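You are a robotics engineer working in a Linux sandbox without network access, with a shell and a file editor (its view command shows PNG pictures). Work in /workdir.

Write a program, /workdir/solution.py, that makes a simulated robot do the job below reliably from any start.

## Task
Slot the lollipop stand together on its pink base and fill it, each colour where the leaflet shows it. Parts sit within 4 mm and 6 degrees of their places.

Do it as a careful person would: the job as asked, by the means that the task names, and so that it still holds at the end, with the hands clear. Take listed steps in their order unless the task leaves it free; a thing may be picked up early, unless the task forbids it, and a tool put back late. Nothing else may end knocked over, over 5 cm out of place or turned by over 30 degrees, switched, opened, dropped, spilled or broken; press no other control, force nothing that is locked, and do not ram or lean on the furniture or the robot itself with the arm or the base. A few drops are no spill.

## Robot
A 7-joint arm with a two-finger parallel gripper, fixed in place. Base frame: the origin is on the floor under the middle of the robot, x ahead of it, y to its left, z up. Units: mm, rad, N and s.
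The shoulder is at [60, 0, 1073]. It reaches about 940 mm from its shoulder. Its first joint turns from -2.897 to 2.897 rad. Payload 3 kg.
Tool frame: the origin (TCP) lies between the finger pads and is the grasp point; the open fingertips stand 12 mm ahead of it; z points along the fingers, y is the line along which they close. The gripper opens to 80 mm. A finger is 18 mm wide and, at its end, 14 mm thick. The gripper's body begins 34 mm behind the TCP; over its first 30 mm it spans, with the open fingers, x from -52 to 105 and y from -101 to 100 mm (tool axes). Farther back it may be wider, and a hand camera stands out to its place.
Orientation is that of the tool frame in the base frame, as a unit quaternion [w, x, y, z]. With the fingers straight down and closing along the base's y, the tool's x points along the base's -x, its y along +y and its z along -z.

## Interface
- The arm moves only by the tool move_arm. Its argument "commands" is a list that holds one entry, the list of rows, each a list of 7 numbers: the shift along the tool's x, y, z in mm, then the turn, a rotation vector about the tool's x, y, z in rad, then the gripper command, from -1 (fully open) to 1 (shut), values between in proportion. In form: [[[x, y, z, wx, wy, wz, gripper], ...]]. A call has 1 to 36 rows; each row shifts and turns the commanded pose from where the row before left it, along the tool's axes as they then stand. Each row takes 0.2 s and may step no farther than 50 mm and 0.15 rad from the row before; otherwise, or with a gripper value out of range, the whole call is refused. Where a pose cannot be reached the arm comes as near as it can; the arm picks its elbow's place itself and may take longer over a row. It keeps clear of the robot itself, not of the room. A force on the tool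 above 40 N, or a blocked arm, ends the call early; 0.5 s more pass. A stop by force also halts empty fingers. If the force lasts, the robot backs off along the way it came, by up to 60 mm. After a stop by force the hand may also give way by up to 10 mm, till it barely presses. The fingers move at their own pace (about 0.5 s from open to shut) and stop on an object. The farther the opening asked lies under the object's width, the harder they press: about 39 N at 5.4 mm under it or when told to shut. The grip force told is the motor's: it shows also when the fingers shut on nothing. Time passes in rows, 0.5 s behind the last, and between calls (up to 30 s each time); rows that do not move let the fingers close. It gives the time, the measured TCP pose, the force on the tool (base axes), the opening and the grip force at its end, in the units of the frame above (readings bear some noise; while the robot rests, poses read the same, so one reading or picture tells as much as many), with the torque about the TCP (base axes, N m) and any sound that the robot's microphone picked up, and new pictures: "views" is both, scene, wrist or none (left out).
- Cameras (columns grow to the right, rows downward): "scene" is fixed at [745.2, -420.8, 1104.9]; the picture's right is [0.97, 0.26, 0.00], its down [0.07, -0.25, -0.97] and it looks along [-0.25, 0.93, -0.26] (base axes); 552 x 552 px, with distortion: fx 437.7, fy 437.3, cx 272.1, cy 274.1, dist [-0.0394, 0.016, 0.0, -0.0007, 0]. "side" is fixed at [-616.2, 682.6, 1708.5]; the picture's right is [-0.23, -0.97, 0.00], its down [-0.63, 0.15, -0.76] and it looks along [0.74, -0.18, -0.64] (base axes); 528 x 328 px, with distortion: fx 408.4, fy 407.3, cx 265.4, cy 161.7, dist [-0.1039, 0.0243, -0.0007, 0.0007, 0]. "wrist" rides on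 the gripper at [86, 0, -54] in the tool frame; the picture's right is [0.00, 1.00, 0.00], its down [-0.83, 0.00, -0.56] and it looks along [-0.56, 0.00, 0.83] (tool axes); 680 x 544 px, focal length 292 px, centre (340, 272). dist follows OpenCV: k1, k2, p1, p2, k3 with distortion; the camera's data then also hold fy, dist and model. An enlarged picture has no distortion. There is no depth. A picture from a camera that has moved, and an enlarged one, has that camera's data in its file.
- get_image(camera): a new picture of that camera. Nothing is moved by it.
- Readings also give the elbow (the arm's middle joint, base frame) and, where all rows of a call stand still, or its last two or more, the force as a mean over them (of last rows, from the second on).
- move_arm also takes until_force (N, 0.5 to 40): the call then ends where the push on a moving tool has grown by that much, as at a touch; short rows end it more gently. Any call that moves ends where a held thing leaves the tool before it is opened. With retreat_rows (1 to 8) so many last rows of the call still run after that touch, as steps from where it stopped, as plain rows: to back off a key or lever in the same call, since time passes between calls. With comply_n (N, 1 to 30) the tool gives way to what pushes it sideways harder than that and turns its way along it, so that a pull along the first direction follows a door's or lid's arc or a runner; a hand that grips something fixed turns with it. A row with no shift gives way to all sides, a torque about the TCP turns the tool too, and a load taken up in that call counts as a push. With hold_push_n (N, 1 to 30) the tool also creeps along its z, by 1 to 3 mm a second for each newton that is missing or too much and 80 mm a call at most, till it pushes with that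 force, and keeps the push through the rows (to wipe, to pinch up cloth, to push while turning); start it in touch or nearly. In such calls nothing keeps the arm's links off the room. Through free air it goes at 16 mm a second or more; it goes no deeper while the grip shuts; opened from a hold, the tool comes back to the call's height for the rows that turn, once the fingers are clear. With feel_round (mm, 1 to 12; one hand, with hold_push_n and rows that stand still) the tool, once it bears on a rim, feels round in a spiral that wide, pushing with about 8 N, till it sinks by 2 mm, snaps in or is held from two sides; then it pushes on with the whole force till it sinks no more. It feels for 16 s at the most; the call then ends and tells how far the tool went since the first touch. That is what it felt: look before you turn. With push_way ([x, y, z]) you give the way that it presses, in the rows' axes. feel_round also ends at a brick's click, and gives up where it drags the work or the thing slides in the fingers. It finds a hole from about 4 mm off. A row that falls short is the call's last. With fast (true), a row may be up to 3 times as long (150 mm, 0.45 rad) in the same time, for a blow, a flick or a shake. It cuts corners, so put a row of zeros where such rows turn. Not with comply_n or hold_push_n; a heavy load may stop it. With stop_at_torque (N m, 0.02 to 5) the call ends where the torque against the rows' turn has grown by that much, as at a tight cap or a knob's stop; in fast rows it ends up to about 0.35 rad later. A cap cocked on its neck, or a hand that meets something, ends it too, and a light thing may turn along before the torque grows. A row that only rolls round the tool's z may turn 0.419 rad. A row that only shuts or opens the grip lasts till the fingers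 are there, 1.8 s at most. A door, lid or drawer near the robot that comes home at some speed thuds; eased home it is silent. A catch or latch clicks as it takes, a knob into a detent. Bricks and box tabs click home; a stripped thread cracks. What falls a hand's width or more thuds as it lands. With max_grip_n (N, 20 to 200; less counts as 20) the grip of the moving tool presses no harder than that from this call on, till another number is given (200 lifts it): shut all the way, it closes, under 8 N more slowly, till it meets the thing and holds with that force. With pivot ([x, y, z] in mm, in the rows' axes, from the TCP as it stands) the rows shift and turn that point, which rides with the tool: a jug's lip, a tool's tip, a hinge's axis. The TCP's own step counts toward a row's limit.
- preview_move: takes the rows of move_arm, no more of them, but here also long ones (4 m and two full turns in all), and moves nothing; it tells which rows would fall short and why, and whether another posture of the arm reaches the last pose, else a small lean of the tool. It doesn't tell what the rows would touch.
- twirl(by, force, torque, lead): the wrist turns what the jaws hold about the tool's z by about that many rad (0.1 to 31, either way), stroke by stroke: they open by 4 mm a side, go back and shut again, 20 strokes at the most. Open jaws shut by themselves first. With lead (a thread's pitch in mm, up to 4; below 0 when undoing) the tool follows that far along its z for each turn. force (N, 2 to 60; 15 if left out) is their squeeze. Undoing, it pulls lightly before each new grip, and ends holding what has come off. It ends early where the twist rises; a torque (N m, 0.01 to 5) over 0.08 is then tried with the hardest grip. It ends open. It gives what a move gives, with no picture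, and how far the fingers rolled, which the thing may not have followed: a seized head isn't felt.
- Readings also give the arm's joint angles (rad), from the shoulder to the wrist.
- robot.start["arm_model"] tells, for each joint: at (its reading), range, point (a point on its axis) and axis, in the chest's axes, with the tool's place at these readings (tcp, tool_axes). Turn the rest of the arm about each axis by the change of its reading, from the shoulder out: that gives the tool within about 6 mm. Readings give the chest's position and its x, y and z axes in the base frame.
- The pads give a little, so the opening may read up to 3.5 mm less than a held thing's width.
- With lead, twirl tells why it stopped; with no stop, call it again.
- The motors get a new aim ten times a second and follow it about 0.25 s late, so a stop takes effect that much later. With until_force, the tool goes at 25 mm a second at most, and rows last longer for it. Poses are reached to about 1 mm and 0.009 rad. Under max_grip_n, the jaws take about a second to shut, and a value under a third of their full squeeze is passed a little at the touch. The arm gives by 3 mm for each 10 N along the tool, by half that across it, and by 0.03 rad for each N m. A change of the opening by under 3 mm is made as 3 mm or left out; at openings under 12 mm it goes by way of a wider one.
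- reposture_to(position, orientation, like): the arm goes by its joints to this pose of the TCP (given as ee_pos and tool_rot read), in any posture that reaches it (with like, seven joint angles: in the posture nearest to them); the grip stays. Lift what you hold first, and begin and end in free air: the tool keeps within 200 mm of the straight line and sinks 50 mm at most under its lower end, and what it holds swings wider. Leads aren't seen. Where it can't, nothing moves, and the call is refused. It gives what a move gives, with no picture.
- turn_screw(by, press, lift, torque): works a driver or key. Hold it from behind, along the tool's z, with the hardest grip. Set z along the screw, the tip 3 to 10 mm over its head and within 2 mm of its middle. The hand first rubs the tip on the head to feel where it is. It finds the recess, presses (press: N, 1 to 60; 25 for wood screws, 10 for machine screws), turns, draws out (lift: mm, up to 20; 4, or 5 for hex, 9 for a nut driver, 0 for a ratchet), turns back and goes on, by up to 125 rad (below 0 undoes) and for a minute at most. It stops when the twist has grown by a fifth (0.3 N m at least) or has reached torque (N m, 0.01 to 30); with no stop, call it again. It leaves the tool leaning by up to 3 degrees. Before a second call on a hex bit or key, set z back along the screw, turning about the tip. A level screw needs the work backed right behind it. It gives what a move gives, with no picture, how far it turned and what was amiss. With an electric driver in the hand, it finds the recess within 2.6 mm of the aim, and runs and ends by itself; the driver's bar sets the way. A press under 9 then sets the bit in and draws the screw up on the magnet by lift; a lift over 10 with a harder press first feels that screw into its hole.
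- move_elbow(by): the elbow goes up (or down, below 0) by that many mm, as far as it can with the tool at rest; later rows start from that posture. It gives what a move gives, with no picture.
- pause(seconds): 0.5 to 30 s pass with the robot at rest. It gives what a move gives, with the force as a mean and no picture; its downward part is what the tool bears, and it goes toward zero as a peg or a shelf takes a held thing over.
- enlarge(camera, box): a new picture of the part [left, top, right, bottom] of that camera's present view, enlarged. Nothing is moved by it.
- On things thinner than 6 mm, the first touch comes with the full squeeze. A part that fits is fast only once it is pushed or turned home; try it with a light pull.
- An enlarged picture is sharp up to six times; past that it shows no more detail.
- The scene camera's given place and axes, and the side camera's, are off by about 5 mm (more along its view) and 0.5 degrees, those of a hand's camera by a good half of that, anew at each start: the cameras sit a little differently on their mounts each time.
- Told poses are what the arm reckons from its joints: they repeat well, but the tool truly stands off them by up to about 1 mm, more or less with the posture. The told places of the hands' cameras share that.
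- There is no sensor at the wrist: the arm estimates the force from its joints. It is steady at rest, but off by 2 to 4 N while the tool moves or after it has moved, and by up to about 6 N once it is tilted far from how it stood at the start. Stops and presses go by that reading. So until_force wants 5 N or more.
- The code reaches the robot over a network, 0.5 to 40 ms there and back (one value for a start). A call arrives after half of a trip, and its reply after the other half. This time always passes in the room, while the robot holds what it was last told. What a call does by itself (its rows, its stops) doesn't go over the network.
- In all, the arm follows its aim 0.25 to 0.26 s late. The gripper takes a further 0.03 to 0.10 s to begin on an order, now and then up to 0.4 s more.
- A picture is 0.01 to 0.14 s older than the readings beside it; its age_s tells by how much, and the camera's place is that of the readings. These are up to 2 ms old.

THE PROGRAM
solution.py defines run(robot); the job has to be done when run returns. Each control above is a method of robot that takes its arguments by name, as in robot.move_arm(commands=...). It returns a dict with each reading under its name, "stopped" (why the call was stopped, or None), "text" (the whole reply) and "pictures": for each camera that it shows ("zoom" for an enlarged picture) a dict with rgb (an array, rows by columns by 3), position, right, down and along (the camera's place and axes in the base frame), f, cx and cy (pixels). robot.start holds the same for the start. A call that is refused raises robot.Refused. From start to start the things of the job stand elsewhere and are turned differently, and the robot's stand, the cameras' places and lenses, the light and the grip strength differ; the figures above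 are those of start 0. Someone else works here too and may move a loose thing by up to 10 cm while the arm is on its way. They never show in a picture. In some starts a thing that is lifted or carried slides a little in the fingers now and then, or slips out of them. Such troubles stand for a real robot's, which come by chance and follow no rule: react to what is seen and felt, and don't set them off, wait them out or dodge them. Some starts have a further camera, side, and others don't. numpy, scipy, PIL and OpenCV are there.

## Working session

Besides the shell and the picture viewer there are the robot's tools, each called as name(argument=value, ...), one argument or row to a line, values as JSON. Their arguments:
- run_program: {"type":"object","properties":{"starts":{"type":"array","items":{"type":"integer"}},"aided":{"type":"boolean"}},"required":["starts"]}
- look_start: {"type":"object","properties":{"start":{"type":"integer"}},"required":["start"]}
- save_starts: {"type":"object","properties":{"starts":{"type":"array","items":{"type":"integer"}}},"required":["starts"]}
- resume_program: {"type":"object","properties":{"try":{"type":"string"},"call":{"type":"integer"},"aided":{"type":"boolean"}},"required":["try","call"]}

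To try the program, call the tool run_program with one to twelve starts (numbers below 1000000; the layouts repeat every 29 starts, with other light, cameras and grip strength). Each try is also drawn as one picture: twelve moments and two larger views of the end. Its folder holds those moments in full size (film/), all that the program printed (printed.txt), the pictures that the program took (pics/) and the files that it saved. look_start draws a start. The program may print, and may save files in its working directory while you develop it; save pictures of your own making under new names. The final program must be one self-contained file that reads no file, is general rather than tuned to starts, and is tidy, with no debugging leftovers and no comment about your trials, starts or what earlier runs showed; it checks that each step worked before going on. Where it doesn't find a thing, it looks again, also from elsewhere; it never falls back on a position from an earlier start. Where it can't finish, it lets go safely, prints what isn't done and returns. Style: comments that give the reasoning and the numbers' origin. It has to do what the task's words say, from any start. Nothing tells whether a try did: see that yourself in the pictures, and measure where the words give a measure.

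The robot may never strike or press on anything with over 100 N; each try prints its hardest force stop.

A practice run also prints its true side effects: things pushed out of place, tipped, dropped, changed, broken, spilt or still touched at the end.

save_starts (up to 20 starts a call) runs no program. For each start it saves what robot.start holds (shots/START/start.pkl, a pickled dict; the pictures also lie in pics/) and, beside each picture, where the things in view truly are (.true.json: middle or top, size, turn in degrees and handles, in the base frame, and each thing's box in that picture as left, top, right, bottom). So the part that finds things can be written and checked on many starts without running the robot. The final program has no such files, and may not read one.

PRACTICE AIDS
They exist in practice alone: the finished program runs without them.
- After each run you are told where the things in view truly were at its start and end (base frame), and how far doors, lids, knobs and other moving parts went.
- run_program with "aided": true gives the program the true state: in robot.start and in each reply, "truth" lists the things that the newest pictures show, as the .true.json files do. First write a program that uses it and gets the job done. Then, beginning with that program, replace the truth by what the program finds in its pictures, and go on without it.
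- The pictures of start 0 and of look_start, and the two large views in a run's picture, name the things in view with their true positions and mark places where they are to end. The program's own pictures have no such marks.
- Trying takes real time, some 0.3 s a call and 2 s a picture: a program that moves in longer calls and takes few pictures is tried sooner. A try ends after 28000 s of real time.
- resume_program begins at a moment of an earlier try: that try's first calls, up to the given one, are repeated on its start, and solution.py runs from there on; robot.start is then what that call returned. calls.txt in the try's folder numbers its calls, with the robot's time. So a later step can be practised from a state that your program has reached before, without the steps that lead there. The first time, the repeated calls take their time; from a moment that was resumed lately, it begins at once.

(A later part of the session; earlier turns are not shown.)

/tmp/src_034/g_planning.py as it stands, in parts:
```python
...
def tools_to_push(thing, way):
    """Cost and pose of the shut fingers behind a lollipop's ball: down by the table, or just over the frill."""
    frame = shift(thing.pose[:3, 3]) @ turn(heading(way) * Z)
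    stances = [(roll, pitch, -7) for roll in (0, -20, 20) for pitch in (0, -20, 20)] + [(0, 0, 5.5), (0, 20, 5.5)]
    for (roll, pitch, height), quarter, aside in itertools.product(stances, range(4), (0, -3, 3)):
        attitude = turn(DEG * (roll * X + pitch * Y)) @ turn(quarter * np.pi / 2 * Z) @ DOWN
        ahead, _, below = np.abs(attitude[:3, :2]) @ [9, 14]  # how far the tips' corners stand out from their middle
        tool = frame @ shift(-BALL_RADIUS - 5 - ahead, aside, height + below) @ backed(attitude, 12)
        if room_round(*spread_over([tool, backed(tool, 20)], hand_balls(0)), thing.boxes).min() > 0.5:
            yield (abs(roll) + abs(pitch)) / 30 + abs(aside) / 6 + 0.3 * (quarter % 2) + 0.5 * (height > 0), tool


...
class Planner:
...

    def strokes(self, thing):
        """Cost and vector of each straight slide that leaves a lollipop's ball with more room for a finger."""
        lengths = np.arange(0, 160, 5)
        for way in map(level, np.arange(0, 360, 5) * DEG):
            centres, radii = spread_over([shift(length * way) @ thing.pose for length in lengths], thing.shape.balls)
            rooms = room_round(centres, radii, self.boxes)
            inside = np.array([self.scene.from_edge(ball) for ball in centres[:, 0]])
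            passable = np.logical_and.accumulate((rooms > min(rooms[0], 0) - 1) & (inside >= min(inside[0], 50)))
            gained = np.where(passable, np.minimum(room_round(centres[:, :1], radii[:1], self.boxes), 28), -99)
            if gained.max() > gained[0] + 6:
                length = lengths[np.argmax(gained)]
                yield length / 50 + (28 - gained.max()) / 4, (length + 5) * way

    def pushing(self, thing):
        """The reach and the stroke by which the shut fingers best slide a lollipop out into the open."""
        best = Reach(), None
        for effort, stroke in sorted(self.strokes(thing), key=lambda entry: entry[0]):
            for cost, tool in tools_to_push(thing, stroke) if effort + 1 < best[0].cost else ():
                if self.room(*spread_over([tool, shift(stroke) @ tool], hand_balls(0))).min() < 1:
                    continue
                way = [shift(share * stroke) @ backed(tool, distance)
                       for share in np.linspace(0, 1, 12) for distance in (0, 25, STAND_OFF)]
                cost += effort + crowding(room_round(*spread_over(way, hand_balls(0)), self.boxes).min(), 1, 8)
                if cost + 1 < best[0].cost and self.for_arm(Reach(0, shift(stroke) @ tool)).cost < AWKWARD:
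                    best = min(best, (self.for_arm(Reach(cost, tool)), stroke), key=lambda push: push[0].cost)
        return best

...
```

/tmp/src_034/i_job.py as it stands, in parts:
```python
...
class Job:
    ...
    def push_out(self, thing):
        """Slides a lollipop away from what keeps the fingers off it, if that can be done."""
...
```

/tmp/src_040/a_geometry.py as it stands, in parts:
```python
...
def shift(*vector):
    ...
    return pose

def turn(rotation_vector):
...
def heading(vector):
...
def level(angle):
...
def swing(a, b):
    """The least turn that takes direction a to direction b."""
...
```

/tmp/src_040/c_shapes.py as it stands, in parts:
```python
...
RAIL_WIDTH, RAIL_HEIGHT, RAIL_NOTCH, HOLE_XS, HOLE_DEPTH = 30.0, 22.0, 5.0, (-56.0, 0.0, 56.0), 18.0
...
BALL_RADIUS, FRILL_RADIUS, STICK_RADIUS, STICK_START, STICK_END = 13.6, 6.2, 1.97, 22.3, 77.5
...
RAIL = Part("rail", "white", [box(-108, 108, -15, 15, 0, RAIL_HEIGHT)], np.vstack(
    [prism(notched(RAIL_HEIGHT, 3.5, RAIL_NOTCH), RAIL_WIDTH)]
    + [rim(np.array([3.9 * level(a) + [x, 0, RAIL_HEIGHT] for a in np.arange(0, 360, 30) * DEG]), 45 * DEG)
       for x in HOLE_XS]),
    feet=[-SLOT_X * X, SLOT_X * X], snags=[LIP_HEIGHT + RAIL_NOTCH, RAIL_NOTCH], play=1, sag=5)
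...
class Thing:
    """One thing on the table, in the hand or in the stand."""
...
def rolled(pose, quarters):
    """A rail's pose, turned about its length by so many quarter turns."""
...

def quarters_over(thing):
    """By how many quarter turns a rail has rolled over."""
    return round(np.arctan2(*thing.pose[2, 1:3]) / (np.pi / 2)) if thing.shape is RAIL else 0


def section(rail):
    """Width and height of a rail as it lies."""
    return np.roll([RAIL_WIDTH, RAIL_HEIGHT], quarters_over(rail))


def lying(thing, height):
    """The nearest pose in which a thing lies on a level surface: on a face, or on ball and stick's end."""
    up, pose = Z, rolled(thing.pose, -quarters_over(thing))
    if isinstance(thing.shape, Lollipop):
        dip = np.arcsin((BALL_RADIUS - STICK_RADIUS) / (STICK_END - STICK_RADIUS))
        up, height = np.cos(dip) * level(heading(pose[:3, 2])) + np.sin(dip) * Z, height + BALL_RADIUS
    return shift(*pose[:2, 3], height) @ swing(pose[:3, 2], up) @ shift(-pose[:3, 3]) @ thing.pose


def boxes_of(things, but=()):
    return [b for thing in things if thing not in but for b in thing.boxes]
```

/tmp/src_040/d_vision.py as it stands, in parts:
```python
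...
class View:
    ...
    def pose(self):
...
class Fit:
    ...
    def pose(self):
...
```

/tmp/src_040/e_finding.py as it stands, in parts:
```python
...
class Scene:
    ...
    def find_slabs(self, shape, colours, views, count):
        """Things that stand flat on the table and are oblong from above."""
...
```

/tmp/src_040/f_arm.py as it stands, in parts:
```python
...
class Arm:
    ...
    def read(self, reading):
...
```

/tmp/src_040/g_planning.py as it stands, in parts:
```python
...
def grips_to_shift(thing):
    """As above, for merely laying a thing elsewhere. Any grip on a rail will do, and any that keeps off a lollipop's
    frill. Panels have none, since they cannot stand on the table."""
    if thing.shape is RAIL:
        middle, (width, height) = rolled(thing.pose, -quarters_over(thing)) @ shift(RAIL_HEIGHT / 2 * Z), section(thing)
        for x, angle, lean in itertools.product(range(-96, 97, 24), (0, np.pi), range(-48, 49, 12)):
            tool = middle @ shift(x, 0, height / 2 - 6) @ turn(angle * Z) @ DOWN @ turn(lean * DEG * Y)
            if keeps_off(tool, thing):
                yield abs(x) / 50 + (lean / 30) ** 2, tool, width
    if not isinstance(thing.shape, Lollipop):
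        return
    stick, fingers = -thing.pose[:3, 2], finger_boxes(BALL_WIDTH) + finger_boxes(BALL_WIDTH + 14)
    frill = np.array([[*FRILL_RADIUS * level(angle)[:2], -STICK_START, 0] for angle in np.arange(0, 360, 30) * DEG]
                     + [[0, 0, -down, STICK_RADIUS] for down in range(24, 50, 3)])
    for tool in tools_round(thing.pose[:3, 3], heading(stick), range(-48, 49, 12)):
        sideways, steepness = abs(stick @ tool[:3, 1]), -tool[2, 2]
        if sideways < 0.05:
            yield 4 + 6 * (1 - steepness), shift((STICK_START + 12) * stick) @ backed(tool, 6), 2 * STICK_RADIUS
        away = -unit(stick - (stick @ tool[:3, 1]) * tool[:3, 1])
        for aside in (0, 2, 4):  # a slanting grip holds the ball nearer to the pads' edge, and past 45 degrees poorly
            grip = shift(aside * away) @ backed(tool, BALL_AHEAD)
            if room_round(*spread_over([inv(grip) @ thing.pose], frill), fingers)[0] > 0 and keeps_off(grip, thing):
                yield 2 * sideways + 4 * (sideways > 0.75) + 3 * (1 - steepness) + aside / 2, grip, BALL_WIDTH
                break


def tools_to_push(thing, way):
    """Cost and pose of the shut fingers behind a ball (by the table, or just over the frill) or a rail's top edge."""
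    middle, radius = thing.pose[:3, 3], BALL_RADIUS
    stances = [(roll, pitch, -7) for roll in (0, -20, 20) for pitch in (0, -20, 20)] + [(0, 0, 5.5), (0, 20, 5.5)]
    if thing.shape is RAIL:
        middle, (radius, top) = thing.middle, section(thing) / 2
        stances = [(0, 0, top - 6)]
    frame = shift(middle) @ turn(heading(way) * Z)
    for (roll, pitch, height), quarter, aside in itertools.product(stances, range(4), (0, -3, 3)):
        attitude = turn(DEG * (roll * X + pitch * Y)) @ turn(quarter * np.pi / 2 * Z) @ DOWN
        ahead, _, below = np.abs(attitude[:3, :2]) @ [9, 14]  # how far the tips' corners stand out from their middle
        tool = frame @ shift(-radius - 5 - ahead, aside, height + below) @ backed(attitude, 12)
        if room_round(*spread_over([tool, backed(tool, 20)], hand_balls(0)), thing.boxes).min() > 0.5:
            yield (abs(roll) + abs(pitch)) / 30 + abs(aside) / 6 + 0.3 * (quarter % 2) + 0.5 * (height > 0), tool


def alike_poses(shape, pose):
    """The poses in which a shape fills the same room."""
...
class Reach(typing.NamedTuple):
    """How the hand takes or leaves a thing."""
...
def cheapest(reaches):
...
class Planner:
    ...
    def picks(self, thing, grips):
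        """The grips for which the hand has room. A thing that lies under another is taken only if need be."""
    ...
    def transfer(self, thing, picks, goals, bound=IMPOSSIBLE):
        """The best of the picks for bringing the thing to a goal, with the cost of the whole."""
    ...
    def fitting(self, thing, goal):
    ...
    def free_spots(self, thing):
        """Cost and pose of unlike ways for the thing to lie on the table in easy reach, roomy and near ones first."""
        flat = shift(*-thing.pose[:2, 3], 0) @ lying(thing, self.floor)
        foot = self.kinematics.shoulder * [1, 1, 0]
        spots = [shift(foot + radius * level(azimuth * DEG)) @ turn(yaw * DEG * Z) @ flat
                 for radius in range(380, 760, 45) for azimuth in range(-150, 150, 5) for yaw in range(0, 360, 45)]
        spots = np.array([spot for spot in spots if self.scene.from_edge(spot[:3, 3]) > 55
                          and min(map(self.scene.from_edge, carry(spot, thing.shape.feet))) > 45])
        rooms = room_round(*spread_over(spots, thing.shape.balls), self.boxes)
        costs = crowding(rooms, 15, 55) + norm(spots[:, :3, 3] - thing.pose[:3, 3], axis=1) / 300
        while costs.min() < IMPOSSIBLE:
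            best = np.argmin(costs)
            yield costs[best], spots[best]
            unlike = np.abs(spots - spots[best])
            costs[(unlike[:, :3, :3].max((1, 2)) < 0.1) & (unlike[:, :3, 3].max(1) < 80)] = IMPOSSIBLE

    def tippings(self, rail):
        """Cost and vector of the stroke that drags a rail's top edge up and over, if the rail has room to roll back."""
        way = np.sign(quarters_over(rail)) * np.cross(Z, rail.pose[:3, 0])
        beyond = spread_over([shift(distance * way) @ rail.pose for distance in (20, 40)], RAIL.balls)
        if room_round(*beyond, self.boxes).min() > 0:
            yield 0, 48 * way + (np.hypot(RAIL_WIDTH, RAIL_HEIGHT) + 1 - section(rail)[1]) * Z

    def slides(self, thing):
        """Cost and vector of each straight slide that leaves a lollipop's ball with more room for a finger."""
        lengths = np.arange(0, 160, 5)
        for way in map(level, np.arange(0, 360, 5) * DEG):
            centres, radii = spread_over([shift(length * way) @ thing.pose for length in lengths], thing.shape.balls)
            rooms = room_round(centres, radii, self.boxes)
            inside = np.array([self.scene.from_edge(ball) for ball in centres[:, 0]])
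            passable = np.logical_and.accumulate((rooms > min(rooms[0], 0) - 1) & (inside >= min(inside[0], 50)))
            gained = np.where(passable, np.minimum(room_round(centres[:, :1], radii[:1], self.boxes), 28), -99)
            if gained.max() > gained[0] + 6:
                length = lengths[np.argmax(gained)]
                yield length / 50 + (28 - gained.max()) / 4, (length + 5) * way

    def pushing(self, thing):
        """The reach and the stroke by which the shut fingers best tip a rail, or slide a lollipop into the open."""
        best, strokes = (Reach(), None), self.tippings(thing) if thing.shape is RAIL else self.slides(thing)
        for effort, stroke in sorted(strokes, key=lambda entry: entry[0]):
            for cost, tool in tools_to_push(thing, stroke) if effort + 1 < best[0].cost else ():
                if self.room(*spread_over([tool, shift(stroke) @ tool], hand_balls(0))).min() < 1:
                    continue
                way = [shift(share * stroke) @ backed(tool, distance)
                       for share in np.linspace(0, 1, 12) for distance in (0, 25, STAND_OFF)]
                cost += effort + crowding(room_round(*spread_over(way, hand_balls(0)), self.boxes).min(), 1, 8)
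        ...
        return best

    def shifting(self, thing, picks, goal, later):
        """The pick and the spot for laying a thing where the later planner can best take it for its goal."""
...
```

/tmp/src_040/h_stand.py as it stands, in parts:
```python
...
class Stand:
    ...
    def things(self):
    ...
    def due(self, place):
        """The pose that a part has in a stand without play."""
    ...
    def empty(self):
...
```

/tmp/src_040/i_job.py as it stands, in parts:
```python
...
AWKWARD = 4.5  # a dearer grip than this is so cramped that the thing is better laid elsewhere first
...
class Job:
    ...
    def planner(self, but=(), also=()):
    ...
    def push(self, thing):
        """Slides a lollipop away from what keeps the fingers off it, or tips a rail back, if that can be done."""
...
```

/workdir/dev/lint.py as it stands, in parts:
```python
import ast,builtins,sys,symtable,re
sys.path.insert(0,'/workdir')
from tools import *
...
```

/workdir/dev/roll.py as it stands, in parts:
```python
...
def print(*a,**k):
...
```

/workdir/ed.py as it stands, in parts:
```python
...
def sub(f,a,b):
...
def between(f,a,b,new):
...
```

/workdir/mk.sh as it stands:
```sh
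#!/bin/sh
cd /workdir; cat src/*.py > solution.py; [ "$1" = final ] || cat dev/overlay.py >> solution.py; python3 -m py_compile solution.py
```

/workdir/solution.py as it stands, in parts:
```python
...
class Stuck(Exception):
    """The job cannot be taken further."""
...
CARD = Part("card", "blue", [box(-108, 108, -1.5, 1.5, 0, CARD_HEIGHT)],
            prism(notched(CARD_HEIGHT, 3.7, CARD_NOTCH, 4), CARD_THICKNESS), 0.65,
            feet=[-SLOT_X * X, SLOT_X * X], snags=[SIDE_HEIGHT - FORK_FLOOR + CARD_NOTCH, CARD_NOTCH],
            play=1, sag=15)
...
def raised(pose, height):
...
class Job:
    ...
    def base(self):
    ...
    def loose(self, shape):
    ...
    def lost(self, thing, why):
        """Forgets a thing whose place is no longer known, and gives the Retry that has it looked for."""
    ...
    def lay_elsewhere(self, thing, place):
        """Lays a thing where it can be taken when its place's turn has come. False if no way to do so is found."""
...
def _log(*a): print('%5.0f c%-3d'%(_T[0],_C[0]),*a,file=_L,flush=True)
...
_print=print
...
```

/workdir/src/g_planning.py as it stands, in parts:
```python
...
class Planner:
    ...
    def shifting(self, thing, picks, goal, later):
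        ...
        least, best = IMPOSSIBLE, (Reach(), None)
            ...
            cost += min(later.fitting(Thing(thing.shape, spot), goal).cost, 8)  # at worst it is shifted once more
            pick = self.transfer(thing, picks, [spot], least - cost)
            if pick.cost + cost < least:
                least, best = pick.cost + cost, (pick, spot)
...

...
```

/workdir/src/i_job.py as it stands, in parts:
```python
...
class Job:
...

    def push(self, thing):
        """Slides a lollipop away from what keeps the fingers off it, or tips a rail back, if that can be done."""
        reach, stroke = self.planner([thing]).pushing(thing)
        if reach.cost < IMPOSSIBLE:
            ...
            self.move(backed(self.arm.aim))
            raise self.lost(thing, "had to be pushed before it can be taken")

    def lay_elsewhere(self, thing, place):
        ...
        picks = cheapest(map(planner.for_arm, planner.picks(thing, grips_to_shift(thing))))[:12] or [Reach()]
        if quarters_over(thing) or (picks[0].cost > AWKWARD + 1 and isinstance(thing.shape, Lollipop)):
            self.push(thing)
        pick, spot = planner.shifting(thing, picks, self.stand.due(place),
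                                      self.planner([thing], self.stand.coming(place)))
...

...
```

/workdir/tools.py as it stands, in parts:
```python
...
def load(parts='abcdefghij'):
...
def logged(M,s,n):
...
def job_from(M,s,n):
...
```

```bash
cd /workdir && cat > /tmp/e3.py <<'E'
import sys;sys.path.insert(0,'/workdir')
from ed import *
s=open('src/c_shapes.py').read()
a=s.index('def quarters_over(');b=s.index('def boxes_of(')
s=s[:a]+'''def quarters_over(thing):
    """By how many quarter turns a lying rail has rolled over."""
    x, y, z = thing.pose[2, :3]
    return round(np.arctan2(y, z) / (np.pi / 2)) if thing.shape is RAIL and abs(x) < 0.8 else 0


def lying(thing, height):
    """The nearest pose in which a thing lies on a level surface: on its underside, or on ball and stick's end."""
    up = Z
    if isinstance(thing.shape, Lollipop):
        dip = np.arcsin((BALL_RADIUS - STICK_RADIUS) / (STICK_END - STICK_RADIUS))
        up, height = np.cos(dip) * level(heading(thing.pose[:3, 2])) + np.sin(dip) * Z, height + BALL_RADIUS
    return shift(*thing.pose[:2, 3], height) @ swing(thing.pose[:3, 2], up) @ shift(-thing.pose[:3, 3]) @ thing.pose


def on_end(rail, height):
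    """The hand is too wide to roll a rail back at the table. Stood on end, it can be taken by the right faces."""
    return shift(*rail.pose[:2, 3], height + 108) @ turn(np.pi / 2 * Y)


'''+s[b:]
open('src/c_shapes.py','w').write(s)
sub('g','''        middle, (width, height) = rolled(thing.pose, -quarters_over(thing)) @ shift(RAIL_HEIGHT / 2 * Z), section(thing)
''','''        upright = rolled(thing.pose, -quarters_over(thing))
        width, height = (RAIL_HEIGHT, 20) if quarters_over(thing) % 2 else (RAIL_WIDTH, 16)
''')
sub('g','middle @ shift(x, 0, height / 2 - 6)','upright @ shift(x, 0, height)')
between('g','''    """Cost and pose of the shut fingers behind a ball''','''    for (roll, pitch, height), quarter''','''    """Cost and pose of the shut fingers behind a lollipop's ball: down by the table, or just over the frill."""
    frame = shift(thing.pose[:3, 3]) @ turn(heading(way) * Z)
    stances = [(roll, pitch, -7) for roll in (0, -20, 20) for pitch in (0, -20, 20)] + [(0, 0, 5.5), (0, 20, 5.5)]
''')
sub('g','shift(-radius - 5 - ahead','shift(-BALL_RADIUS - 5 - ahead')
between('g','    def tippings(','    def slides(','')
sub('g','def slides(','def strokes(')
sub('g','''        """The reach and the stroke by which the shut fingers best tip a rail, or slide a lollipop into the open."""
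        best, strokes = (Reach(), None), self.tippings(thing) if thing.shape is RAIL else self.slides(thing)
        for effort, stroke in sorted(strokes, key=lambda entry: entry[0]):
''','''        """The reach and the stroke by which the shut fingers best slide a lollipop out into the open."""
        best = Reach(), None
        for effort, stroke in sorted(self.strokes(thing), key=lambda entry: entry[0]):
''')
sub('g','lying(thing, self.floor)','(on_end if quarters_over(thing) else lying)(thing, self.floor)')
sub('i','''    def push(self, thing):
        """Slides a lollipop away from what keeps the fingers off it, or tips a rail back, if that can be done."""
''','''    def push_out(self, thing):
        """Slides a lollipop away from what keeps the fingers off it, if that can be done."""
''')
sub('i','"had to be pushed before it can be taken"','"had to be pushed into the open"')
sub('i','''        if quarters_over(thing) or (picks[0].cost > AWKWARD + 1 and isinstance(thing.shape, Lollipop)):
            self.push(thing)
''','''        if picks[0].cost > AWKWARD + 1 and isinstance(thing.shape, Lollipop):
            self.push_out(thing)
''')
E
cat ed.py; python3 /tmp/e3.py && python3 dev/lint.py; diff /tmp/src_034/g_planning.py src/g_planning.py | head -150
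cat > /tmp/t6.py <<'E'
import sys,os,re,time;sys.path.insert(0,'/workdir')
from tools import *
np.set_printoptions(precision=1,suppress=True,linewidth=200)
M=load();from sol_mod import *
for s,ns in (('035_start10',[34,35,36]),('036_start10',[82,83,84]),('036_start20',[49,50,51]),('036_start3',[65,66,67]),('039_start3',[30,31,32])):
    j,v,D=job_from(M,s,ns[-1]);V=[logged(M,s,n)[0] for n in ns]
    k=len(j.scene.things);j.scene.find_slabs(RAIL,['white'],V,2);t=j.scene.things[k];p=j.stand.empty()[0];pl=j.planner([t]);t0=time.time()
    pick,spot=pl.shifting(t,cheapest(map(pl.for_arm,pl.picks(t,grips_to_shift(t))))[:12],j.stand.due(p),pl)
    print(s,quarters_over(t),pick.cost,spot is not None and (spot[:3,3],pl.fitting(Thing(RAIL,spot),j.stand.due(p)).cost),'%.0fs'%(time.time()-t0))
E
OMP_NUM_THREADS=1 python3 /tmp/t6.py
```

```text
import os;os.chdir('/workdir')
def sub(f,a,b):
    f=f if '/' in f else next('src/'+x for x in os.listdir('src') if x.startswith(f+'_'))
    s=open(f).read();assert s.count(a)==1,(f,s.count(a),a);open(f,'w').write(s.replace(a,b,1))
def between(f,a,b,new):
    f=f if '/' in f else next('src/'+x for x in os.listdir('src') if x.startswith(f+'_'))
    s=open(f).read();i=s.index(a);k=s.index(b,i) if b else len(s);open(f,'w').write(s[:i]+new+s[k:])
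unused {'rim'}
unknown attr set()
long [] lines 2045
26,27c26
<     poses = np.array(poses)
<     return balls[:, :3] @ poses[:, :3, :3].transpose(0, 2, 1) + poses[:, None, :3, 3], balls[:, 3]
---
>     return carry_each(poses, balls[:, :3]), balls[:, 3]
35a35,39
> def keeps_off(tool, thing):
>     """Whether the hand's body is clear of the thing that its fingers hold."""
>     return room_round(*spread_over([tool], HAND_BALLS), thing.boxes)[0] > 4
> 
> 
59c63
<         if room_round(*spread_over([tool], HAND_BALLS), thing.boxes)[0] > 4:
---
>         if keeps_off(tool, thing):
64c68,76
<     """As above, for merely laying a thing elsewhere. Any grip on a lollipop will do that keeps off its frill."""
---
>     """As above, for merely laying a thing elsewhere. Any grip on a rail will do, and any that keeps off a lollipop's
>     frill. Panels have none, since they cannot stand on the table."""
>     if thing.shape is RAIL:
>         upright = rolled(thing.pose, -quarters_over(thing))
>         width, height = (RAIL_HEIGHT, 20) if quarters_over(thing) % 2 else (RAIL_WIDTH, 16)
>         for x, angle, lean in itertools.product(range(-96, 97, 24), (0, np.pi), range(-48, 49, 12)):
>             tool = upright @ shift(x, 0, height) @ turn(angle * Z) @ DOWN @ turn(lean * DEG * Y)
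>             if keeps_off(tool, thing):
>                 yield abs(x) / 50 + (lean / 30) ** 2, tool, width
66d77
<         yield from grips_to_fit(thing)
78,79c89
<             if (room_round(*spread_over([inv(grip) @ thing.pose], frill), fingers)[0] > 0
<                     and room_round(*spread_over([grip], HAND_BALLS), thing.boxes)[0] > 4):
---
>             if room_round(*spread_over([inv(grip) @ thing.pose], frill), fingers)[0] > 0 and keeps_off(grip, thing):
208,210c218,221
<         """Cost and pose of unlike ways for the thing to lie on the table in easy reach, the roomy and near ones first."""
<         flat = shift(*-thing.pose[:2, 3], 0) @ lying(thing, self.floor)
<         spots = [shift(self.kinematics.shoulder * [1, 1, 0] + radius * level(azimuth * DEG)) @ turn(yaw * DEG * Z) @ flat
---
>         """Cost and pose of unlike ways for the thing to lie on the table in easy reach, roomy and near ones first."""
>         flat = shift(*-thing.pose[:2, 3], 0) @ (on_end if quarters_over(thing) else lying)(thing, self.floor)
>         foot = self.kinematics.shoulder * [1, 1, 0]
>         spots = [shift(foot + radius * level(azimuth * DEG)) @ turn(yaw * DEG * Z) @ flat
260a272,276
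>     def rooms_in(self, postures, balls):
>         """The room round arm, hand and load in each of the postures."""
>         tools, centres, radii = self.kinematics.arm_balls(postures)
>         return np.minimum(self.room(*spread_over(tools, balls)), self.room(centres, radii))
> 
262c278
<         """The room round arm, hand and load at every 10 mm or so of moves from each posture to the next."""
---
>         """The same at every 10 mm or so of moves from each posture to the next."""
265,267c281,291
<         dense = np.vstack([np.linspace(a, b, int(count)) for a, b, count in zip(postures, postures[1:], counts)])
<         tools, centres, radii = self.kinematics.arm_balls(dense)
<         return np.minimum(self.room(*spread_over(tools, balls)), self.room(centres, radii))
---
>         moves = [np.linspace(a, b, int(count)) for a, b, count in zip(postures, postures[1:], counts)]
>         return self.rooms_in(np.vstack(moves), balls)
> 
>     def skyline(self, postures, points, balls):
>         """The least heights at which to pass over a row of points in about these postures, rising only once."""
>         levels = np.arange(points[:, 2].min(), points[:, 2].max() + 200, 20)
>         trials = self.kinematics.bend_to(np.repeat(postures, len(levels), 0),
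>                                          np.array([[x, y, z] for x, y, _ in points for z in levels]))
>         blocked = self.rooms_in(trials, balls).reshape(len(points), -1) < 22
>         needs = np.r_[points[0, 2], np.where(blocked, levels + 20, levels[0]).max(1), points[-1, 2]]
>         return np.minimum(np.maximum.accumulate(needs)[2:], np.maximum.accumulate(needs[::-1])[:1:-1])
269c293
<     def route(self, start, goal, balls):
---
>     def route(self, start, goal, balls, laden):
272,275c296,304
<         ends = self.kinematics.forward([start, goal])[0][:, :3, 3] - shoulder
<         count = 2 + int(np.abs(goal - start).max() / 0.4)
<         radii, azimuths, heights = (np.linspace(*pair, count) for pair in (norm(ends[:, :2], axis=1), heading(ends.T),
<                                                                            ends[:, 2]))
---
>         ends = self.kinematics.forward([start, goal])[0][:, :3, 3]
>         count = 2 + int(max(np.abs(goal - start).max() / 0.4, laden * norm(ends[1] - ends[0]) / 40))
>         radii, azimuths, even = (np.linspace(*pair, count) for pair in (
>             norm((ends - shoulder)[:, :2], axis=1), heading((ends - shoulder).T), ends[:, 2]))
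>         track = shoulder[:2] + np.c_[radii * np.cos(azimuths), radii * np.sin(azimuths)]
>         profiles = [even] + [np.full(count, even.max() + rise) for rise in (0, 30, 60, 90, 130, 180, 240)]
>         if laden:  # a load is high only where it has to be, so that it would not fall far
>             lowest = self.skyline(np.linspace(start, goal, count), np.c_[track, even], balls)
>             profiles[:0] = [lowest, lowest + 20, lowest + 40]
278,281c307,309
<         for rise in (None, 0, 30, 60, 90, 130, 180, 240):
<             points = np.c_[radii * np.cos(azimuths), radii * np.sin(azimuths),
<                            heights if rise is None else np.full(count, heights.max() + rise)]
<             up, down = ([posture, *bend_to(np.tile(posture, (4, 1)), shoulder + np.linspace(end, point, 5)[1:])]
---
>         for heights in profiles:
>             points = np.c_[track, heights]
>             up, down = ([posture, *bend_to(np.tile(posture, (4, 1)), np.linspace(end, point, 5)[1:])]
283c311
<             across = bend_to(np.linspace(up[-1], down[-1], count), shoulder + points)
---
>             across = bend_to(np.linspace(up[-1], down[-1], count), points)
035_start10 2 1000.0 False 11s
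036_start10 -2 1.4140002565872 (array([141.5, 462.9, 847.4]), np.float64(1.3759546064069106)) 2s
036_start20 -1 1.629504539368427 (array([424.1, 364.2, 848.9]), np.float64(1.1943980995323886)) 1s
036_start3 1 5.825606233252536 (array([424.1, 364.2, 850.7]), np.float64(1.3164098823841677)) 2s
039_start3 1 1.5468882593514932 (array([419.9, 302.1, 848.8]), np.float64(1.2427648646666516)) 1s
```

```bash
cd /workdir && cat > dev/roll.py <<'E'

# ==== deliberate rolling of rails ====
_NR=[0]
Job.clear_the_way=lambda s:setattr(s,"way_is_clear",True)
_fl=Job.fill
def _fill(s,p):
    global lying,RAIL_WIDTH
    if p.shape is CARD: raise Stuck('enough')
    if p.shape is RAIL and not _NR[0]:
        _NR[0]=1;t=min(s.loose(RAIL),key=lambda t:norm(t.middle-s.base.middle));ly=lying
        try:
            lying=on_end;s.lay_elsewhere(t,p)
            q=1+int(s.base.pose[0,3]>555)
            lying=lambda th,h:raised(rolled(ly(th,h),q),4*(q%2))
            gs=grips_to_shift
            def g2(th):
                for c,tool,w in gs(Thing(RAIL,rolled(th.pose,-q))): yield c,tool,(22 if q%2 else 30)
            globals()['grips_to_shift']=g2
            s.lay_elsewhere(t,p)
        finally: lying=ly;globals()['grips_to_shift']=_GS
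        _log('ROLLED',sorted({(t['centre'][2],t['tilt']) for t in s.arm.robot.get_image(camera='wrist')['truth'] if 'rail' in t['name']}))
        raise s.lost(t,'was rolled')
    _fl(s,p)
_GS=grips_to_shift
Job.fill=_fill
def print(*a,**k):
    if "file" not in k: _Q[0]=0;_log("PRINT",*a)
    else: _print(*a,**k)
E
./mk.sh && cat dev/roll.py >> solution.py
```

```text
(no output)
```

run_program(
  starts=[3,10,18,20],
  aided=true,
)

```text
start 3: the program ran to its end; ended at 277 s after 168 calls; force stops 0; side effects: none; picture: runs/042_start3/film.png
truly, at the start (base frame, mm): stand base middle [578.0, 456.0, 752.0], turned -44.0 degrees; stepped side middle [333.0, 643.0, 833.0], turned -13.0 degrees; stepped side middle [421.0, 668.0, 833.0], turned 167.0 degrees; drilled rail middle [221.0, 539.0, 751.0], turned 130.0 degrees; drilled rail middle [502.0, 335.0, 751.0], turned -41.0 degrees; header card middle [362.0, 591.0, 792.0], turned -13.0 degrees; red lollipop middle [671.0, 142.0, 748.0], turned 43.0 degrees; yellow lollipop middle [485.0, 247.0, 749.0], turned 17.0 degrees; green lollipop middle [867.0, 148.0, 748.0], turned 134.0 degrees; green lollipop middle [847.0, 233.0, 748.0], turned 173.0 degrees; red lollipop middle [588.0, 157.0, 748.0], turned 41.0 degrees; yellow lollipop middle [729.0, 370.0, 748.0], turned -74.0 degrees; panel holder middle [372.0, 634.0, 753.0], turned -13.0 degrees
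truly, at the end (base frame, mm):

start 10: the program ran to its end; ended at 359 s after 214 calls; force stops 0; side effects: none; picture: runs/042_start10/film.png
truly, at the start (base frame, mm): stand base middle [452.0, 605.0, 752.0], turned 46.0 degrees; stepped side middle [122.0, 717.0, 833.0], turned -48.0 degrees; stepped side middle [208.0, 687.0, 833.0], turned 132.0 degrees; drilled rail middle [-13.0, 645.0, 751.0], turned 148.0 degrees; drilled rail middle [279.0, 384.0, 751.0], turned -13.0 degrees; header card middle [116.0, 658.0, 792.0], turned -48.0 degrees; red lollipop middle [601.0, 108.0, 748.0], turned 117.0 degrees; yellow lollipop middle [457.0, 371.0, 748.0], turned -71.0 degrees; green lollipop middle [634.0, 324.0, 748.0], turned -179.0 degrees; green lollipop middle [459.0, 412.0, 748.0], turned -42.0 degrees; red lollipop middle [744.0, 222.0, 748.0], turned -175.0 degrees; yellow lollipop middle [410.0, 199.0, 748.0], turned -100.0 degrees; drilled block middle [536.0, 273.0, 754.0], turned -51.0 degrees
truly, at the end (base frame, mm): stand base middle [452.0, 605.0, 752.0], turned 46.0 degrees; stepped side middle [387.0, 539.0, 837.0], turned 136.0 degrees; stepped side middle [516.0, 671.0, 837.0], turned 136.0 degrees; drilled rail middle [482.0, 576.0, 796.0], turned -134.0 degrees; drilled rail middle [448.0, 609.0, 841.0], turned 46.0 degrees; header card middle [116.0, 658.0, 792.0], turned -48.0 degrees; red lollipop middle [601.0, 108.0, 748.0], turned 117.0 degrees; yellow lollipop middle [483.0, 377.0, 749.0], turned -72.0 degrees; green lollipop middle [634.0, 324.0, 748.0], turned -179.0 degrees; green lollipop middle [513.0, 473.0, 749.0], turned -51.0 degrees; red lollipop middle [744.0, 222.0, 748.0],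 turned -175.0 degrees; yellow lollipop middle [410.0, 199.0, 748.0], turned -100.0 degrees; panel holder middle [148.0, 687.0, 753.0], turned -48.0 degrees; drilled block middle [537.0, 273.0, 754.0], turned -51.0 degrees; leaflet middle [791.0, 434.0, 873.0], turned -52.0 degrees

start 18: the program ran to its end; ended at 402 s after 246 calls; force stops 0; side effects: none; picture: runs/042_start18/film.png
truly, at the start (base frame, mm): stand base middle [561.0, 358.0, 752.0], turned 90.0 degrees; stepped side middle [579.0, 665.0, 833.0], turned -89.0 degrees; stepped side middle [625.0, 586.0, 833.0], turned 91.0 degrees; drilled rail middle [424.0, 629.0, 751.0], turned 86.0 degrees; drilled rail middle [423.0, 389.0, 751.0], turned -87.0 degrees; header card middle [536.0, 623.0, 792.0], turned -89.0 degrees; red lollipop middle [724.0, -67.0, 748.0], turned 140.0 degrees; yellow lollipop middle [748.0, 201.0, 748.0], turned 30.0 degrees; green lollipop middle [430.0, 2.0, 748.0], turned 5.0 degrees; green lollipop middle [396.0, 224.0, 748.0], turned -33.0 degrees; red lollipop middle [468.0, 97.0, 748.0], turned -177.0 degrees; yellow lollipop middle [491.0, 209.0, 748.0], turned -64.0 degrees; drilled block middle [560.0, 100.0, 754.0], turned -90.0 degrees; panel holder middle [580.0, 625.0, 753.0], turned -89.0 degrees
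truly, at the end (base frame, mm): stand base middle [561.0, 358.0, 752.0], turned 90.0 degrees; stepped side middle [561.0, 451.0, 837.0], turned 0.0 degrees; stepped side middle [562.0, 267.0, 837.0], turned 0.0 degrees; drilled rail middle [520.0, 359.0, 796.0], turned 90.0 degrees; drilled rail middle [567.0, 359.0, 841.0], turned -89.0 degrees; header card middle [536.0, 623.0, 792.0], turned -89.0 degrees; red lollipop middle [724.0, -67.0, 748.0], turned 140.0 degrees; yellow lollipop middle [748.0, 201.0, 748.0], turned 30.0 degrees; green lollipop middle [430.0, 2.0, 748.0], turned 5.0 degrees; green lollipop middle [396.0, 224.0, 748.0], turned -33.0 degrees; red lollipop middle [468.0, 97.0, 748.0], turned -177.0 degrees; yellow lollipop middle [491.0, 209.0, 748.0], turned -64.0 degrees; drilled block middle [560.0, 100.0, 754.0], turned -90.0 degrees; panel holder middle [580.0, 625.0, 753.0], turned -89.0 degrees; leaflet middle [930.0, 137.0, 873.0], turned -86.0 degrees

start 20: the program ran to its end; ended at 381 s after 241 calls; force stops 0; side effects: none; picture: runs/042_start20/film.png
truly, at the start (base frame, mm): stand base middle [548.0, 440.0, 752.0], turned -51.0 degrees; stepped side middle [312.0, 680.0, 833.0], turned -29.0 degrees; stepped side middle [403.0, 680.0, 833.0], turned 151.0 degrees; drilled rail middle [197.0, 620.0, 751.0], turned -52.0 degrees; drilled rail middle [397.0, 377.0, 751.0], turned 139.0 degrees; header card middle [326.0, 622.0, 792.0], turned -29.0 degrees; red lollipop middle [865.0, 148.0, 748.0], turned -44.0 degrees; yellow lollipop middle [781.0, 436.0, 749.0], turned -128.0 degrees; green lollipop middle [830.0, 270.0, 748.0], turned 143.0 degrees; green lollipop middle [522.0, 225.0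, 748.0], turned -167.0 degrees; red lollipop middle [691.0, 74.0, 748.0], turned -43.0 degrees; yellow lollipop middle [608.0, 158.0, 748.0], turned -87.0 degrees; panel holder middle [347.0, 661.0, 753.0], turned -29.0 degrees
truly, at the end (base frame, mm): stand base middle [548.0, 440.0, 752.0], turned -51.0 degrees; stepped side middle [491.0, 512.0, 837.0], turned 39.0 degrees; stepped side middle [606.0, 369.0, 837.0], turned 39.0 degrees; drilled rail middle [516.0, 414.0, 796.0], turned 129.0 degrees; drilled rail middle [554.0, 444.0, 841.0], turned -51.0 degrees; header card middle [326.0, 622.0, 792.0], turned -29.0 degrees; red lollipop middle [865.0, 148.0, 748.0], turned -44.0 degrees; yellow lollipop middle [781.0, 436.0, 749.0], turned -128.0 degrees; green lollipop middle [830.0, 270.0, 748.0], turned 143.0 degrees; green lollipop middle [522.0, 225.0, 748.0], turned -167.0 degrees; red lollipop middle [691.0, 74.0, 748.0], turned -43.0 degrees; yellow lollipop middle [608.0, 158.0, 748.0], turned -87.0 degrees; drilled block middle [714.0, 219.0, 754.0], turned -45.0 degrees; panel holder middle [347.0, 661.0, 753.0], turned -29.0 degrees; leaflet middle [953.0, 499.0, 873.0], turned -55.0 degrees
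```

```bash
cd /workdir && grep -H -E "ROLLED|PRINT Try|PRINT Not|TAKE rail|LAY|laid|PUSH|Error|NOT SEEN" runs/042_*/log.txt | sed 's/runs.042_//;s/.log.txt//' | cut -c1-130 | head -90
```

```text
start10:  136 c82  LAY rail
start10:  136 c82  TAKE rail [278.6 385.1 740.6] cost 1.5 gap 44 rise 45 z [-2.   0.5 -9.8] cpu 35
start10:  171 c103 laid True
start10:  171 c103 LAY rail
start10:  171 c103 TAKE rail [273.  368.1 846.5] cost 3.7 gap 36 rise 45 z [ 7.   7.1 -0. ] cpu 38
start10:  196 c118 PRINT Trying again: the rail has slipped out
start10:  219 c131 TAKE rail [-13.7 645.6 740.5] cost 2.7 gap 44 rise 45 z [  0.  -0. -10.] cpu 46
start10:  277 c163 LAY rail
start10:  277 c163 TAKE rail [380.5 396.9 761.5] cost 1.5 gap 44 rise 55 z [ 2.   0.1 -9.8] cpu 49
start10:  316 c186 laid True
start10:  316 c186 TAKE rail [355.3 422.1 846.3] cost 1.5 gap 44 rise 45 z [-10.   0.   0.] cpu 50
start10:  359 c214 PRINT Not finished: enough.
start18:  157 c96  LAY rail
start18:  157 c96  TAKE rail [423.3 390.  740.7] cost 1.6 gap 44 rise 45 z [  0.  -0. -10.] cpu 32
start18:  194 c119 laid True
start18:  194 c119 LAY rail
start18:  194 c119 TAKE rail [424.4 364.5 848.1] cost 3.1 gap 44 rise 45 z [-9.1 -0.  -4. ] cpu 35
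start18:  249 c149 laid True
start18:  249 c150 ROLLED [(751.0, 0), (751.0, 180)]
start18:  249 c150 PRINT Trying again: the rail was rolled
start18:  271 c165 TAKE rail [423.7 630.  740.7] cost 1.6 gap 44 rise 45 z [ -0.  -0. -10.] cpu 41
start18:  316 c194 LAY rail
start18:  316 c194 TAKE rail [ 513.4 -122.8  762. ] cost 1.4 gap 44 rise 45 z [ -0.2   0.3 -10. ] cpu 44
start18:  353 c214 laid True
start18:  353 c214 TAKE rail [ 513.5 -121.9  848.7] cost 1.1 gap 44 rise 45 z [-7.1 -7.   0. ] cpu 45
start18:  402 c246 PRINT Not finished: enough.
start20:  141 c94  LAY rail
start20:  141 c94  TAKE rail [396.8 378.  740.9] cost 1.7 gap 44 rise 45 z [-1.6  1.4 -9.8] cpu 33
start20:  177 c117 laid True
start20:  177 c117 LAY rail
start20:  177 c117 TAKE rail [391.1 393.9 848.3] cost 3.3 gap 36 rise 45 z [6.9 6.9 2.1] cpu 35
start20:  221 c142 laid True
start20:  221 c143 ROLLED [(751.0, 0), (755.0, 90)]
start20:  221 c143 PRINT Trying again: the rail was rolled
start20:  238 c155 TAKE rail [195.8 620.7 741. ] cost 3.6 gap 44 rise 45 z [  0.   0. -10.] cpu 40
start20:  292 c187 LAY rail
start20:  292 c187 TAKE rail [368.8 368.1 754.8] cost 1.4 gap 36 rise 45 z [ -0.3  -0.3 -10. ] cpu 44
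start20:  326 c208 laid True
start20:  326 c208 TAKE rail [391.3 394.2 849.3] cost 1.3 gap 44 rise 45 z [ 0. 10. -0.] cpu 45
start20:  381 c241 PRINT Not finished: enough.
start3:  130 c81  LAY rail
start3:  130 c81  TAKE rail [503.7 333.7 740.7] cost 1.7 gap 44 rise 45 z [  0.  -0. -10.] cpu 33
start3:  168 c103 laid True
start3:  168 c103 LAY rail
start3:  168 c103 TAKE rail [424.2 364.8 848.1] cost 1.8 gap 44 rise 45 z [ 6.9 -6.9 -2.1] cpu 36
start3:  214 c127 laid True
start3:  214 c128 ROLLED []
start3:  214 c128 PRINT Trying again: the rail was rolled
start3:  232 c141 TAKE rail [222.5 539.2 740.4] cost 1.4 gap 44 rise 45 z [-1.3  1.6 -9.8] cpu 43
start3:  277 c168 LAY rail
start3:  277 c168 laid False
start3:  277 c168 PRINT Not finished: the rail cannot be reached.
```

```bash
cd /workdir && sed -n '/168 c103 LAY/,$p' runs/042_start3/log.txt | cut -c1-170 | head -50
```

```text
  168 c103 LAY rail
  168 c103 TAKE rail [424.2 364.8 848.1] cost 1.8 gap 44 rise 45 z [ 6.9 -6.9 -2.1] cpu 36
  184 c110     fit rail 1 v [29] sup 0.80 col 0.49 n 199 d [0.8 0.7 1. ] [ 0.1  0.2 -0.3] err [ 1.8 -0.3  1.2] 90
  186 c112     fit rail 1 v [30] sup 0.66 col 0.28 n 181 d [-0.1 -0.  -0.5] [-0.  -0.1  0.4] err [ 1.6 -0.4  0.7] 90
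  186 c112     fit rail 1 v [30] sup 0.65 col 0.28 n 181 d [-0.1 -0.  -0.5] [-0.  -0.1  0.4] err [ 1.6 -0.4  0.7] 90
  191 c116     held rail v 31 sup 0.89 first 0.89/1 slid [ 0.  -0.5  0. ] [-0.3  0.1  0.1] err [0.8 0.3 1.2] 90 op 29.8
  202 c121     held rail v 32 sup 0.94 first 0.94/1 slid [-0.7  0.3 -0.6] [ 0.  -0.1  0. ] err [ 0.9 -0.4  0.4] 179 op 29.8
  208 c123    ! move_arm stopped in row 21: TOUCH {} [1.4, 0.8, -0.6] 29.8
  208 c124 RELEASE [1.1 1.5 1. ]
  214 c127 laid True
  214 c128 ROLLED []
  214 c128 PRINT Trying again: the rail was rolled
  214 c128 LOOK AGAIN
  232 c141     stand v [33, 34, 35] share 0.95 n 3211 d [ 0.5 -0.4 -0. ] l[ 0.1 -0.1 -0. ]t0 r[ 0.1 -0.2 -0. ]t0
  232 c141     fit leafle 1 v [33, 34, 35] sup 0.98 col 0.99 n 197 d [ 0.  -0.1  0.8] [-0.2  0.3  0.1] err
  232 c141     fit panel  1 v [33, 34, 35] sup 0.96 col 0.94 n 505 d [ 0.   0.3 -1.5] [0.1 0.1 0.1] err [ 2.  -0.4 -1.7] 0
  232 c141     fit drille 1 v [33, 34, 35] sup 0.95 col 1.00 n 586 d [ 1.3 -0.7 -1.3] [ 0.1 -0.4  0.2] err [ 2.5 -2.5 -1. ] 0
  232 c141     fit card 1 v [33, 34, 35] sup 0.93 col 0.95 n 366 d [ 0.1 -0.  -1.7] [-0.6  0.3  0.2] err [ 2.5 -0.2 -1.1] 0
  232 c141     fit rail 1 v [33, 34, 35] sup 1.00 col 0.86 n 839 d [-1.3 -0.2 -2. ] [-1.8  2.1  0. ] err [ 0.2  0.  -1.5] 0
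  232 c141     fit red lo 1 v [33, 34, 35] sup 0.77 col 0.98 n 163 d [ 1.  -0.9 -0.4] [ 0.6  0.5 -0.5] err [ 1.7 -3.6  1.3] 81
  232 c141     fit red lo 1 v [33, 34, 35] sup 0.86 col 0.98 n 196 d [ 0.6 -0.6 -0.6] [0.7 0.6 0. ] err [ 1.4 -2.8  1.3] 81
  232 c141     fit yellow 1 v [33, 34, 35] sup 0.37 col 0.50 n 212 d [-4.  -1.1  0.2] [ 0.1 -0.  -0.2] err [13.9 -0.8  1.3] 81
  232 c141     fit yellow 1 v [33, 34, 35] sup 0.97 col 0.90 n 132 d [ 0.5 -0.2  0.3] [ 0.1 -0.4 -0.2] err [ 2.  -2.2  1.9] 81
  232 c141     fit green  1 v [33, 34, 35] sup 0.78 col 0.98 n 146 d [ 0.7 -1.1 -0.2] [-0.3  0.3  0.1] err [ 1.6 -3.2  1.4] 81
  232 c141     fit green  1 v [33, 34, 35] sup 0.87 col 0.98 n 184 d [ 0.1 -0.1  0.6] [-0.2  0.1 -0.4] err [ 1.8 -2.7  1.9] 81
  232 c141     fit rail 1 v [33, 34, 35] sup 0.29 col 0.00 n 910 d [-1.1 -1.  -0.9] [-0.7 -0.9  1.6] err [61.6 63.2 -0.4] 179
  232 c141   NOT SITTING front rail
  232 c141 found 15 missing [] cpu 42
  232 c141 TAKE rail [222.5 539.2 740.4] cost 1.4 gap 44 rise 45 z [-1.3  1.6 -9.8] cpu 43
  244 c145     fit rail 1 v [36] sup 1.00 col 0.79 n 241 d [-0.6  0.4  0.2] [-0.1  0.1  0.1] err [0.9 0.6 0.6] 0
  246 c147     fit rail 1 v [37] sup 1.00 col 0.81 n 241 d [0.  0.6 0. ] [-0.1  0.1  0. ] err [0.9 1.2 0.6] 0
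  251 c151     held rail v 38 sup 0.98 first 0.98/1 slid [-0.2 -1.  -0.7] [-0.1  0.  -0.1] err [ 1.1  1.6 46.2] 0 op 29.8
  251 c151 SEAT front rail
  264 c158     held rail v 39 sup 0.96 first 0.96/1 slid [-0.3  0.5  0.1] [ 0.  -0.1  0. ] err [63.5 64.8 85.9] 179 op 29.8
  264 c158     stand v [39] share 0.98 n 358 d [-2.  -0.3  0.8] l[ 1.  -0.4 -0. ]t0 r[ 1.  -0.1 -0. ]t0
  266 c160     held rail v 40 sup 0.93 first 0.93/1 slid [-0.4  0.2  0.2] [-0.  -0.  -0.1] err [61.8 65.  21.5] 179 op 29.8
  266 c160     stand v [40] share 0.89 n 210 d [ 0.2 -0.1  0.9] l[-0.2  0.1 -0. ]t0 r[-0.6  0.1 -0. ]t0
  267 c161   hover 0 [-0.3 -0.4 18.5] [-0.3  0.5 18.7] F [ 1.8 -0.7  0.3]
  271 c162    ! move_arm stopped in row 14: TOUCH {} [0.5, 0.1, 0.1] 29.8
  271 c163     held rail v 41 sup 0.99 first 0.99/1 slid [ 0.3 -0.1 -0. ] [0.  0.1 0. ] err [62.8 65.5  1. ] 179 op 29.8
  271 c163     stand v [41] share 0.94 n 155 d [-1.4  0.4  0.5] l[ 0.3 -0.4 -0. ]t0 r[ 0.2 -0.1 -0. ]t0
  271 c163   lower [ 0.7  0.4 -0.2] [ 0.7  0.5 -0. ] F [0.3 0.4 0.1]
  272 c164 RELEASE [ 0.8  0.4 -0.7]
  277 c168     stand v [42] share 0.98 n 787 d [-0.9  0.3  0.3] l[ 0.2 -0.2 -0. ]t0 r[ 0.2 -0.2 -0. ]t0 f[ 0.5  0.2 -0.1]t179
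  277 c168     fit rail 1 v [42] sup 1.00 col 0.98 n 241 d [ 0.  0. -0.] [-0.1 -0.   0. ] err [62.9 65.4  0.7] 179
  277 c168 LAY rail
  277 c168 laid False
  277 c168 PRINT Not finished: the rail cannot be reached.
  277 c168 PRINT The back rail is not in place.
  277 c168 PRINT The header card is not in place.
```

View /workdir/runs/042_start3/film.png

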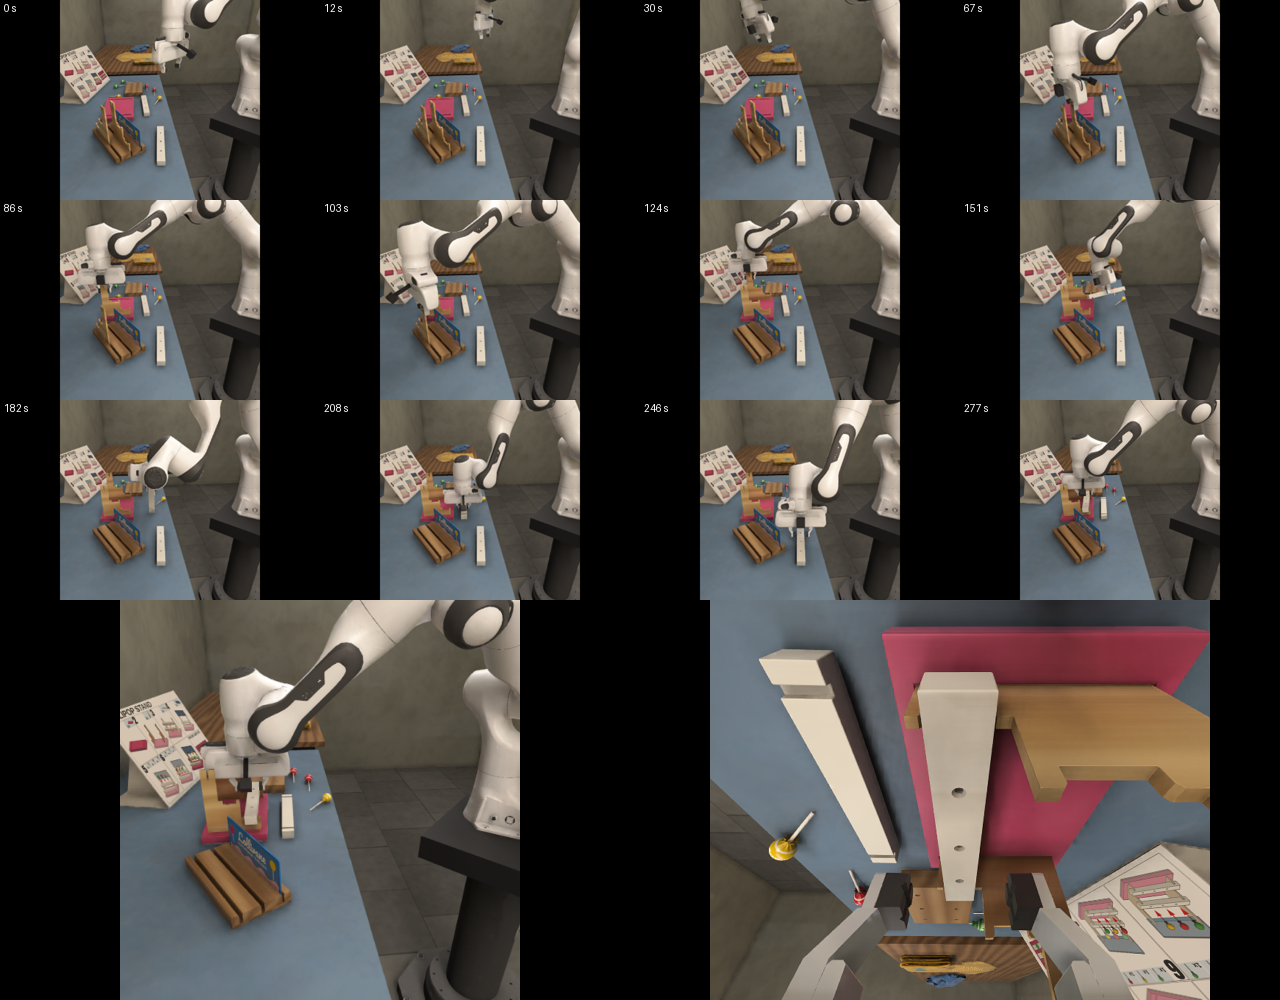

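```bash
cd /workdir && python3 - <<'E'
from ed import *
sub('g','''            pick = self.transfer(thing, picks, [spot], least - cost)
''','''            pick = self.transfer(thing, picks, alike_poses(RAIL, spot) if thing.shape is RAIL else [spot], least - cost)
''')
E
python3 dev/lint.py; sed -i "s/('039_start3',\[30,31,32\])/('039_start3',[30,31,32]),('042_start3',[33,34,35])/" /tmp/t6.py; OMP_NUM_THREADS=1 python3 /tmp/t6.py; ./mk.sh
```

```text
unused {'rim'}
unknown attr set()
long [] lines 2045
035_start10 2 4.345157714776542 (array([104.8, 513. , 847.5]), np.float64(1.5347204633241869)) 8s
036_start10 -2 1.4140002565872 (array([141.5, 462.9, 847.4]), np.float64(1.3759546064069106)) 3s
036_start20 -1 1.6269220625445393 (array([424.1, 364.2, 848.9]), np.float64(1.1998143646446813)) 1s
036_start3 1 5.825606233252536 (array([424.1, 364.2, 850.7]), np.float64(1.3164098823841677)) 4s
039_start3 1 1.5468882593514932 (array([419.9, 302.1, 848.8]), np.float64(1.2427648646666516)) 2s
042_start3 2 1.6693713873219478 (array([424.1, 364.2, 848.6]), np.float64(1.3120128482792301)) 5s
```

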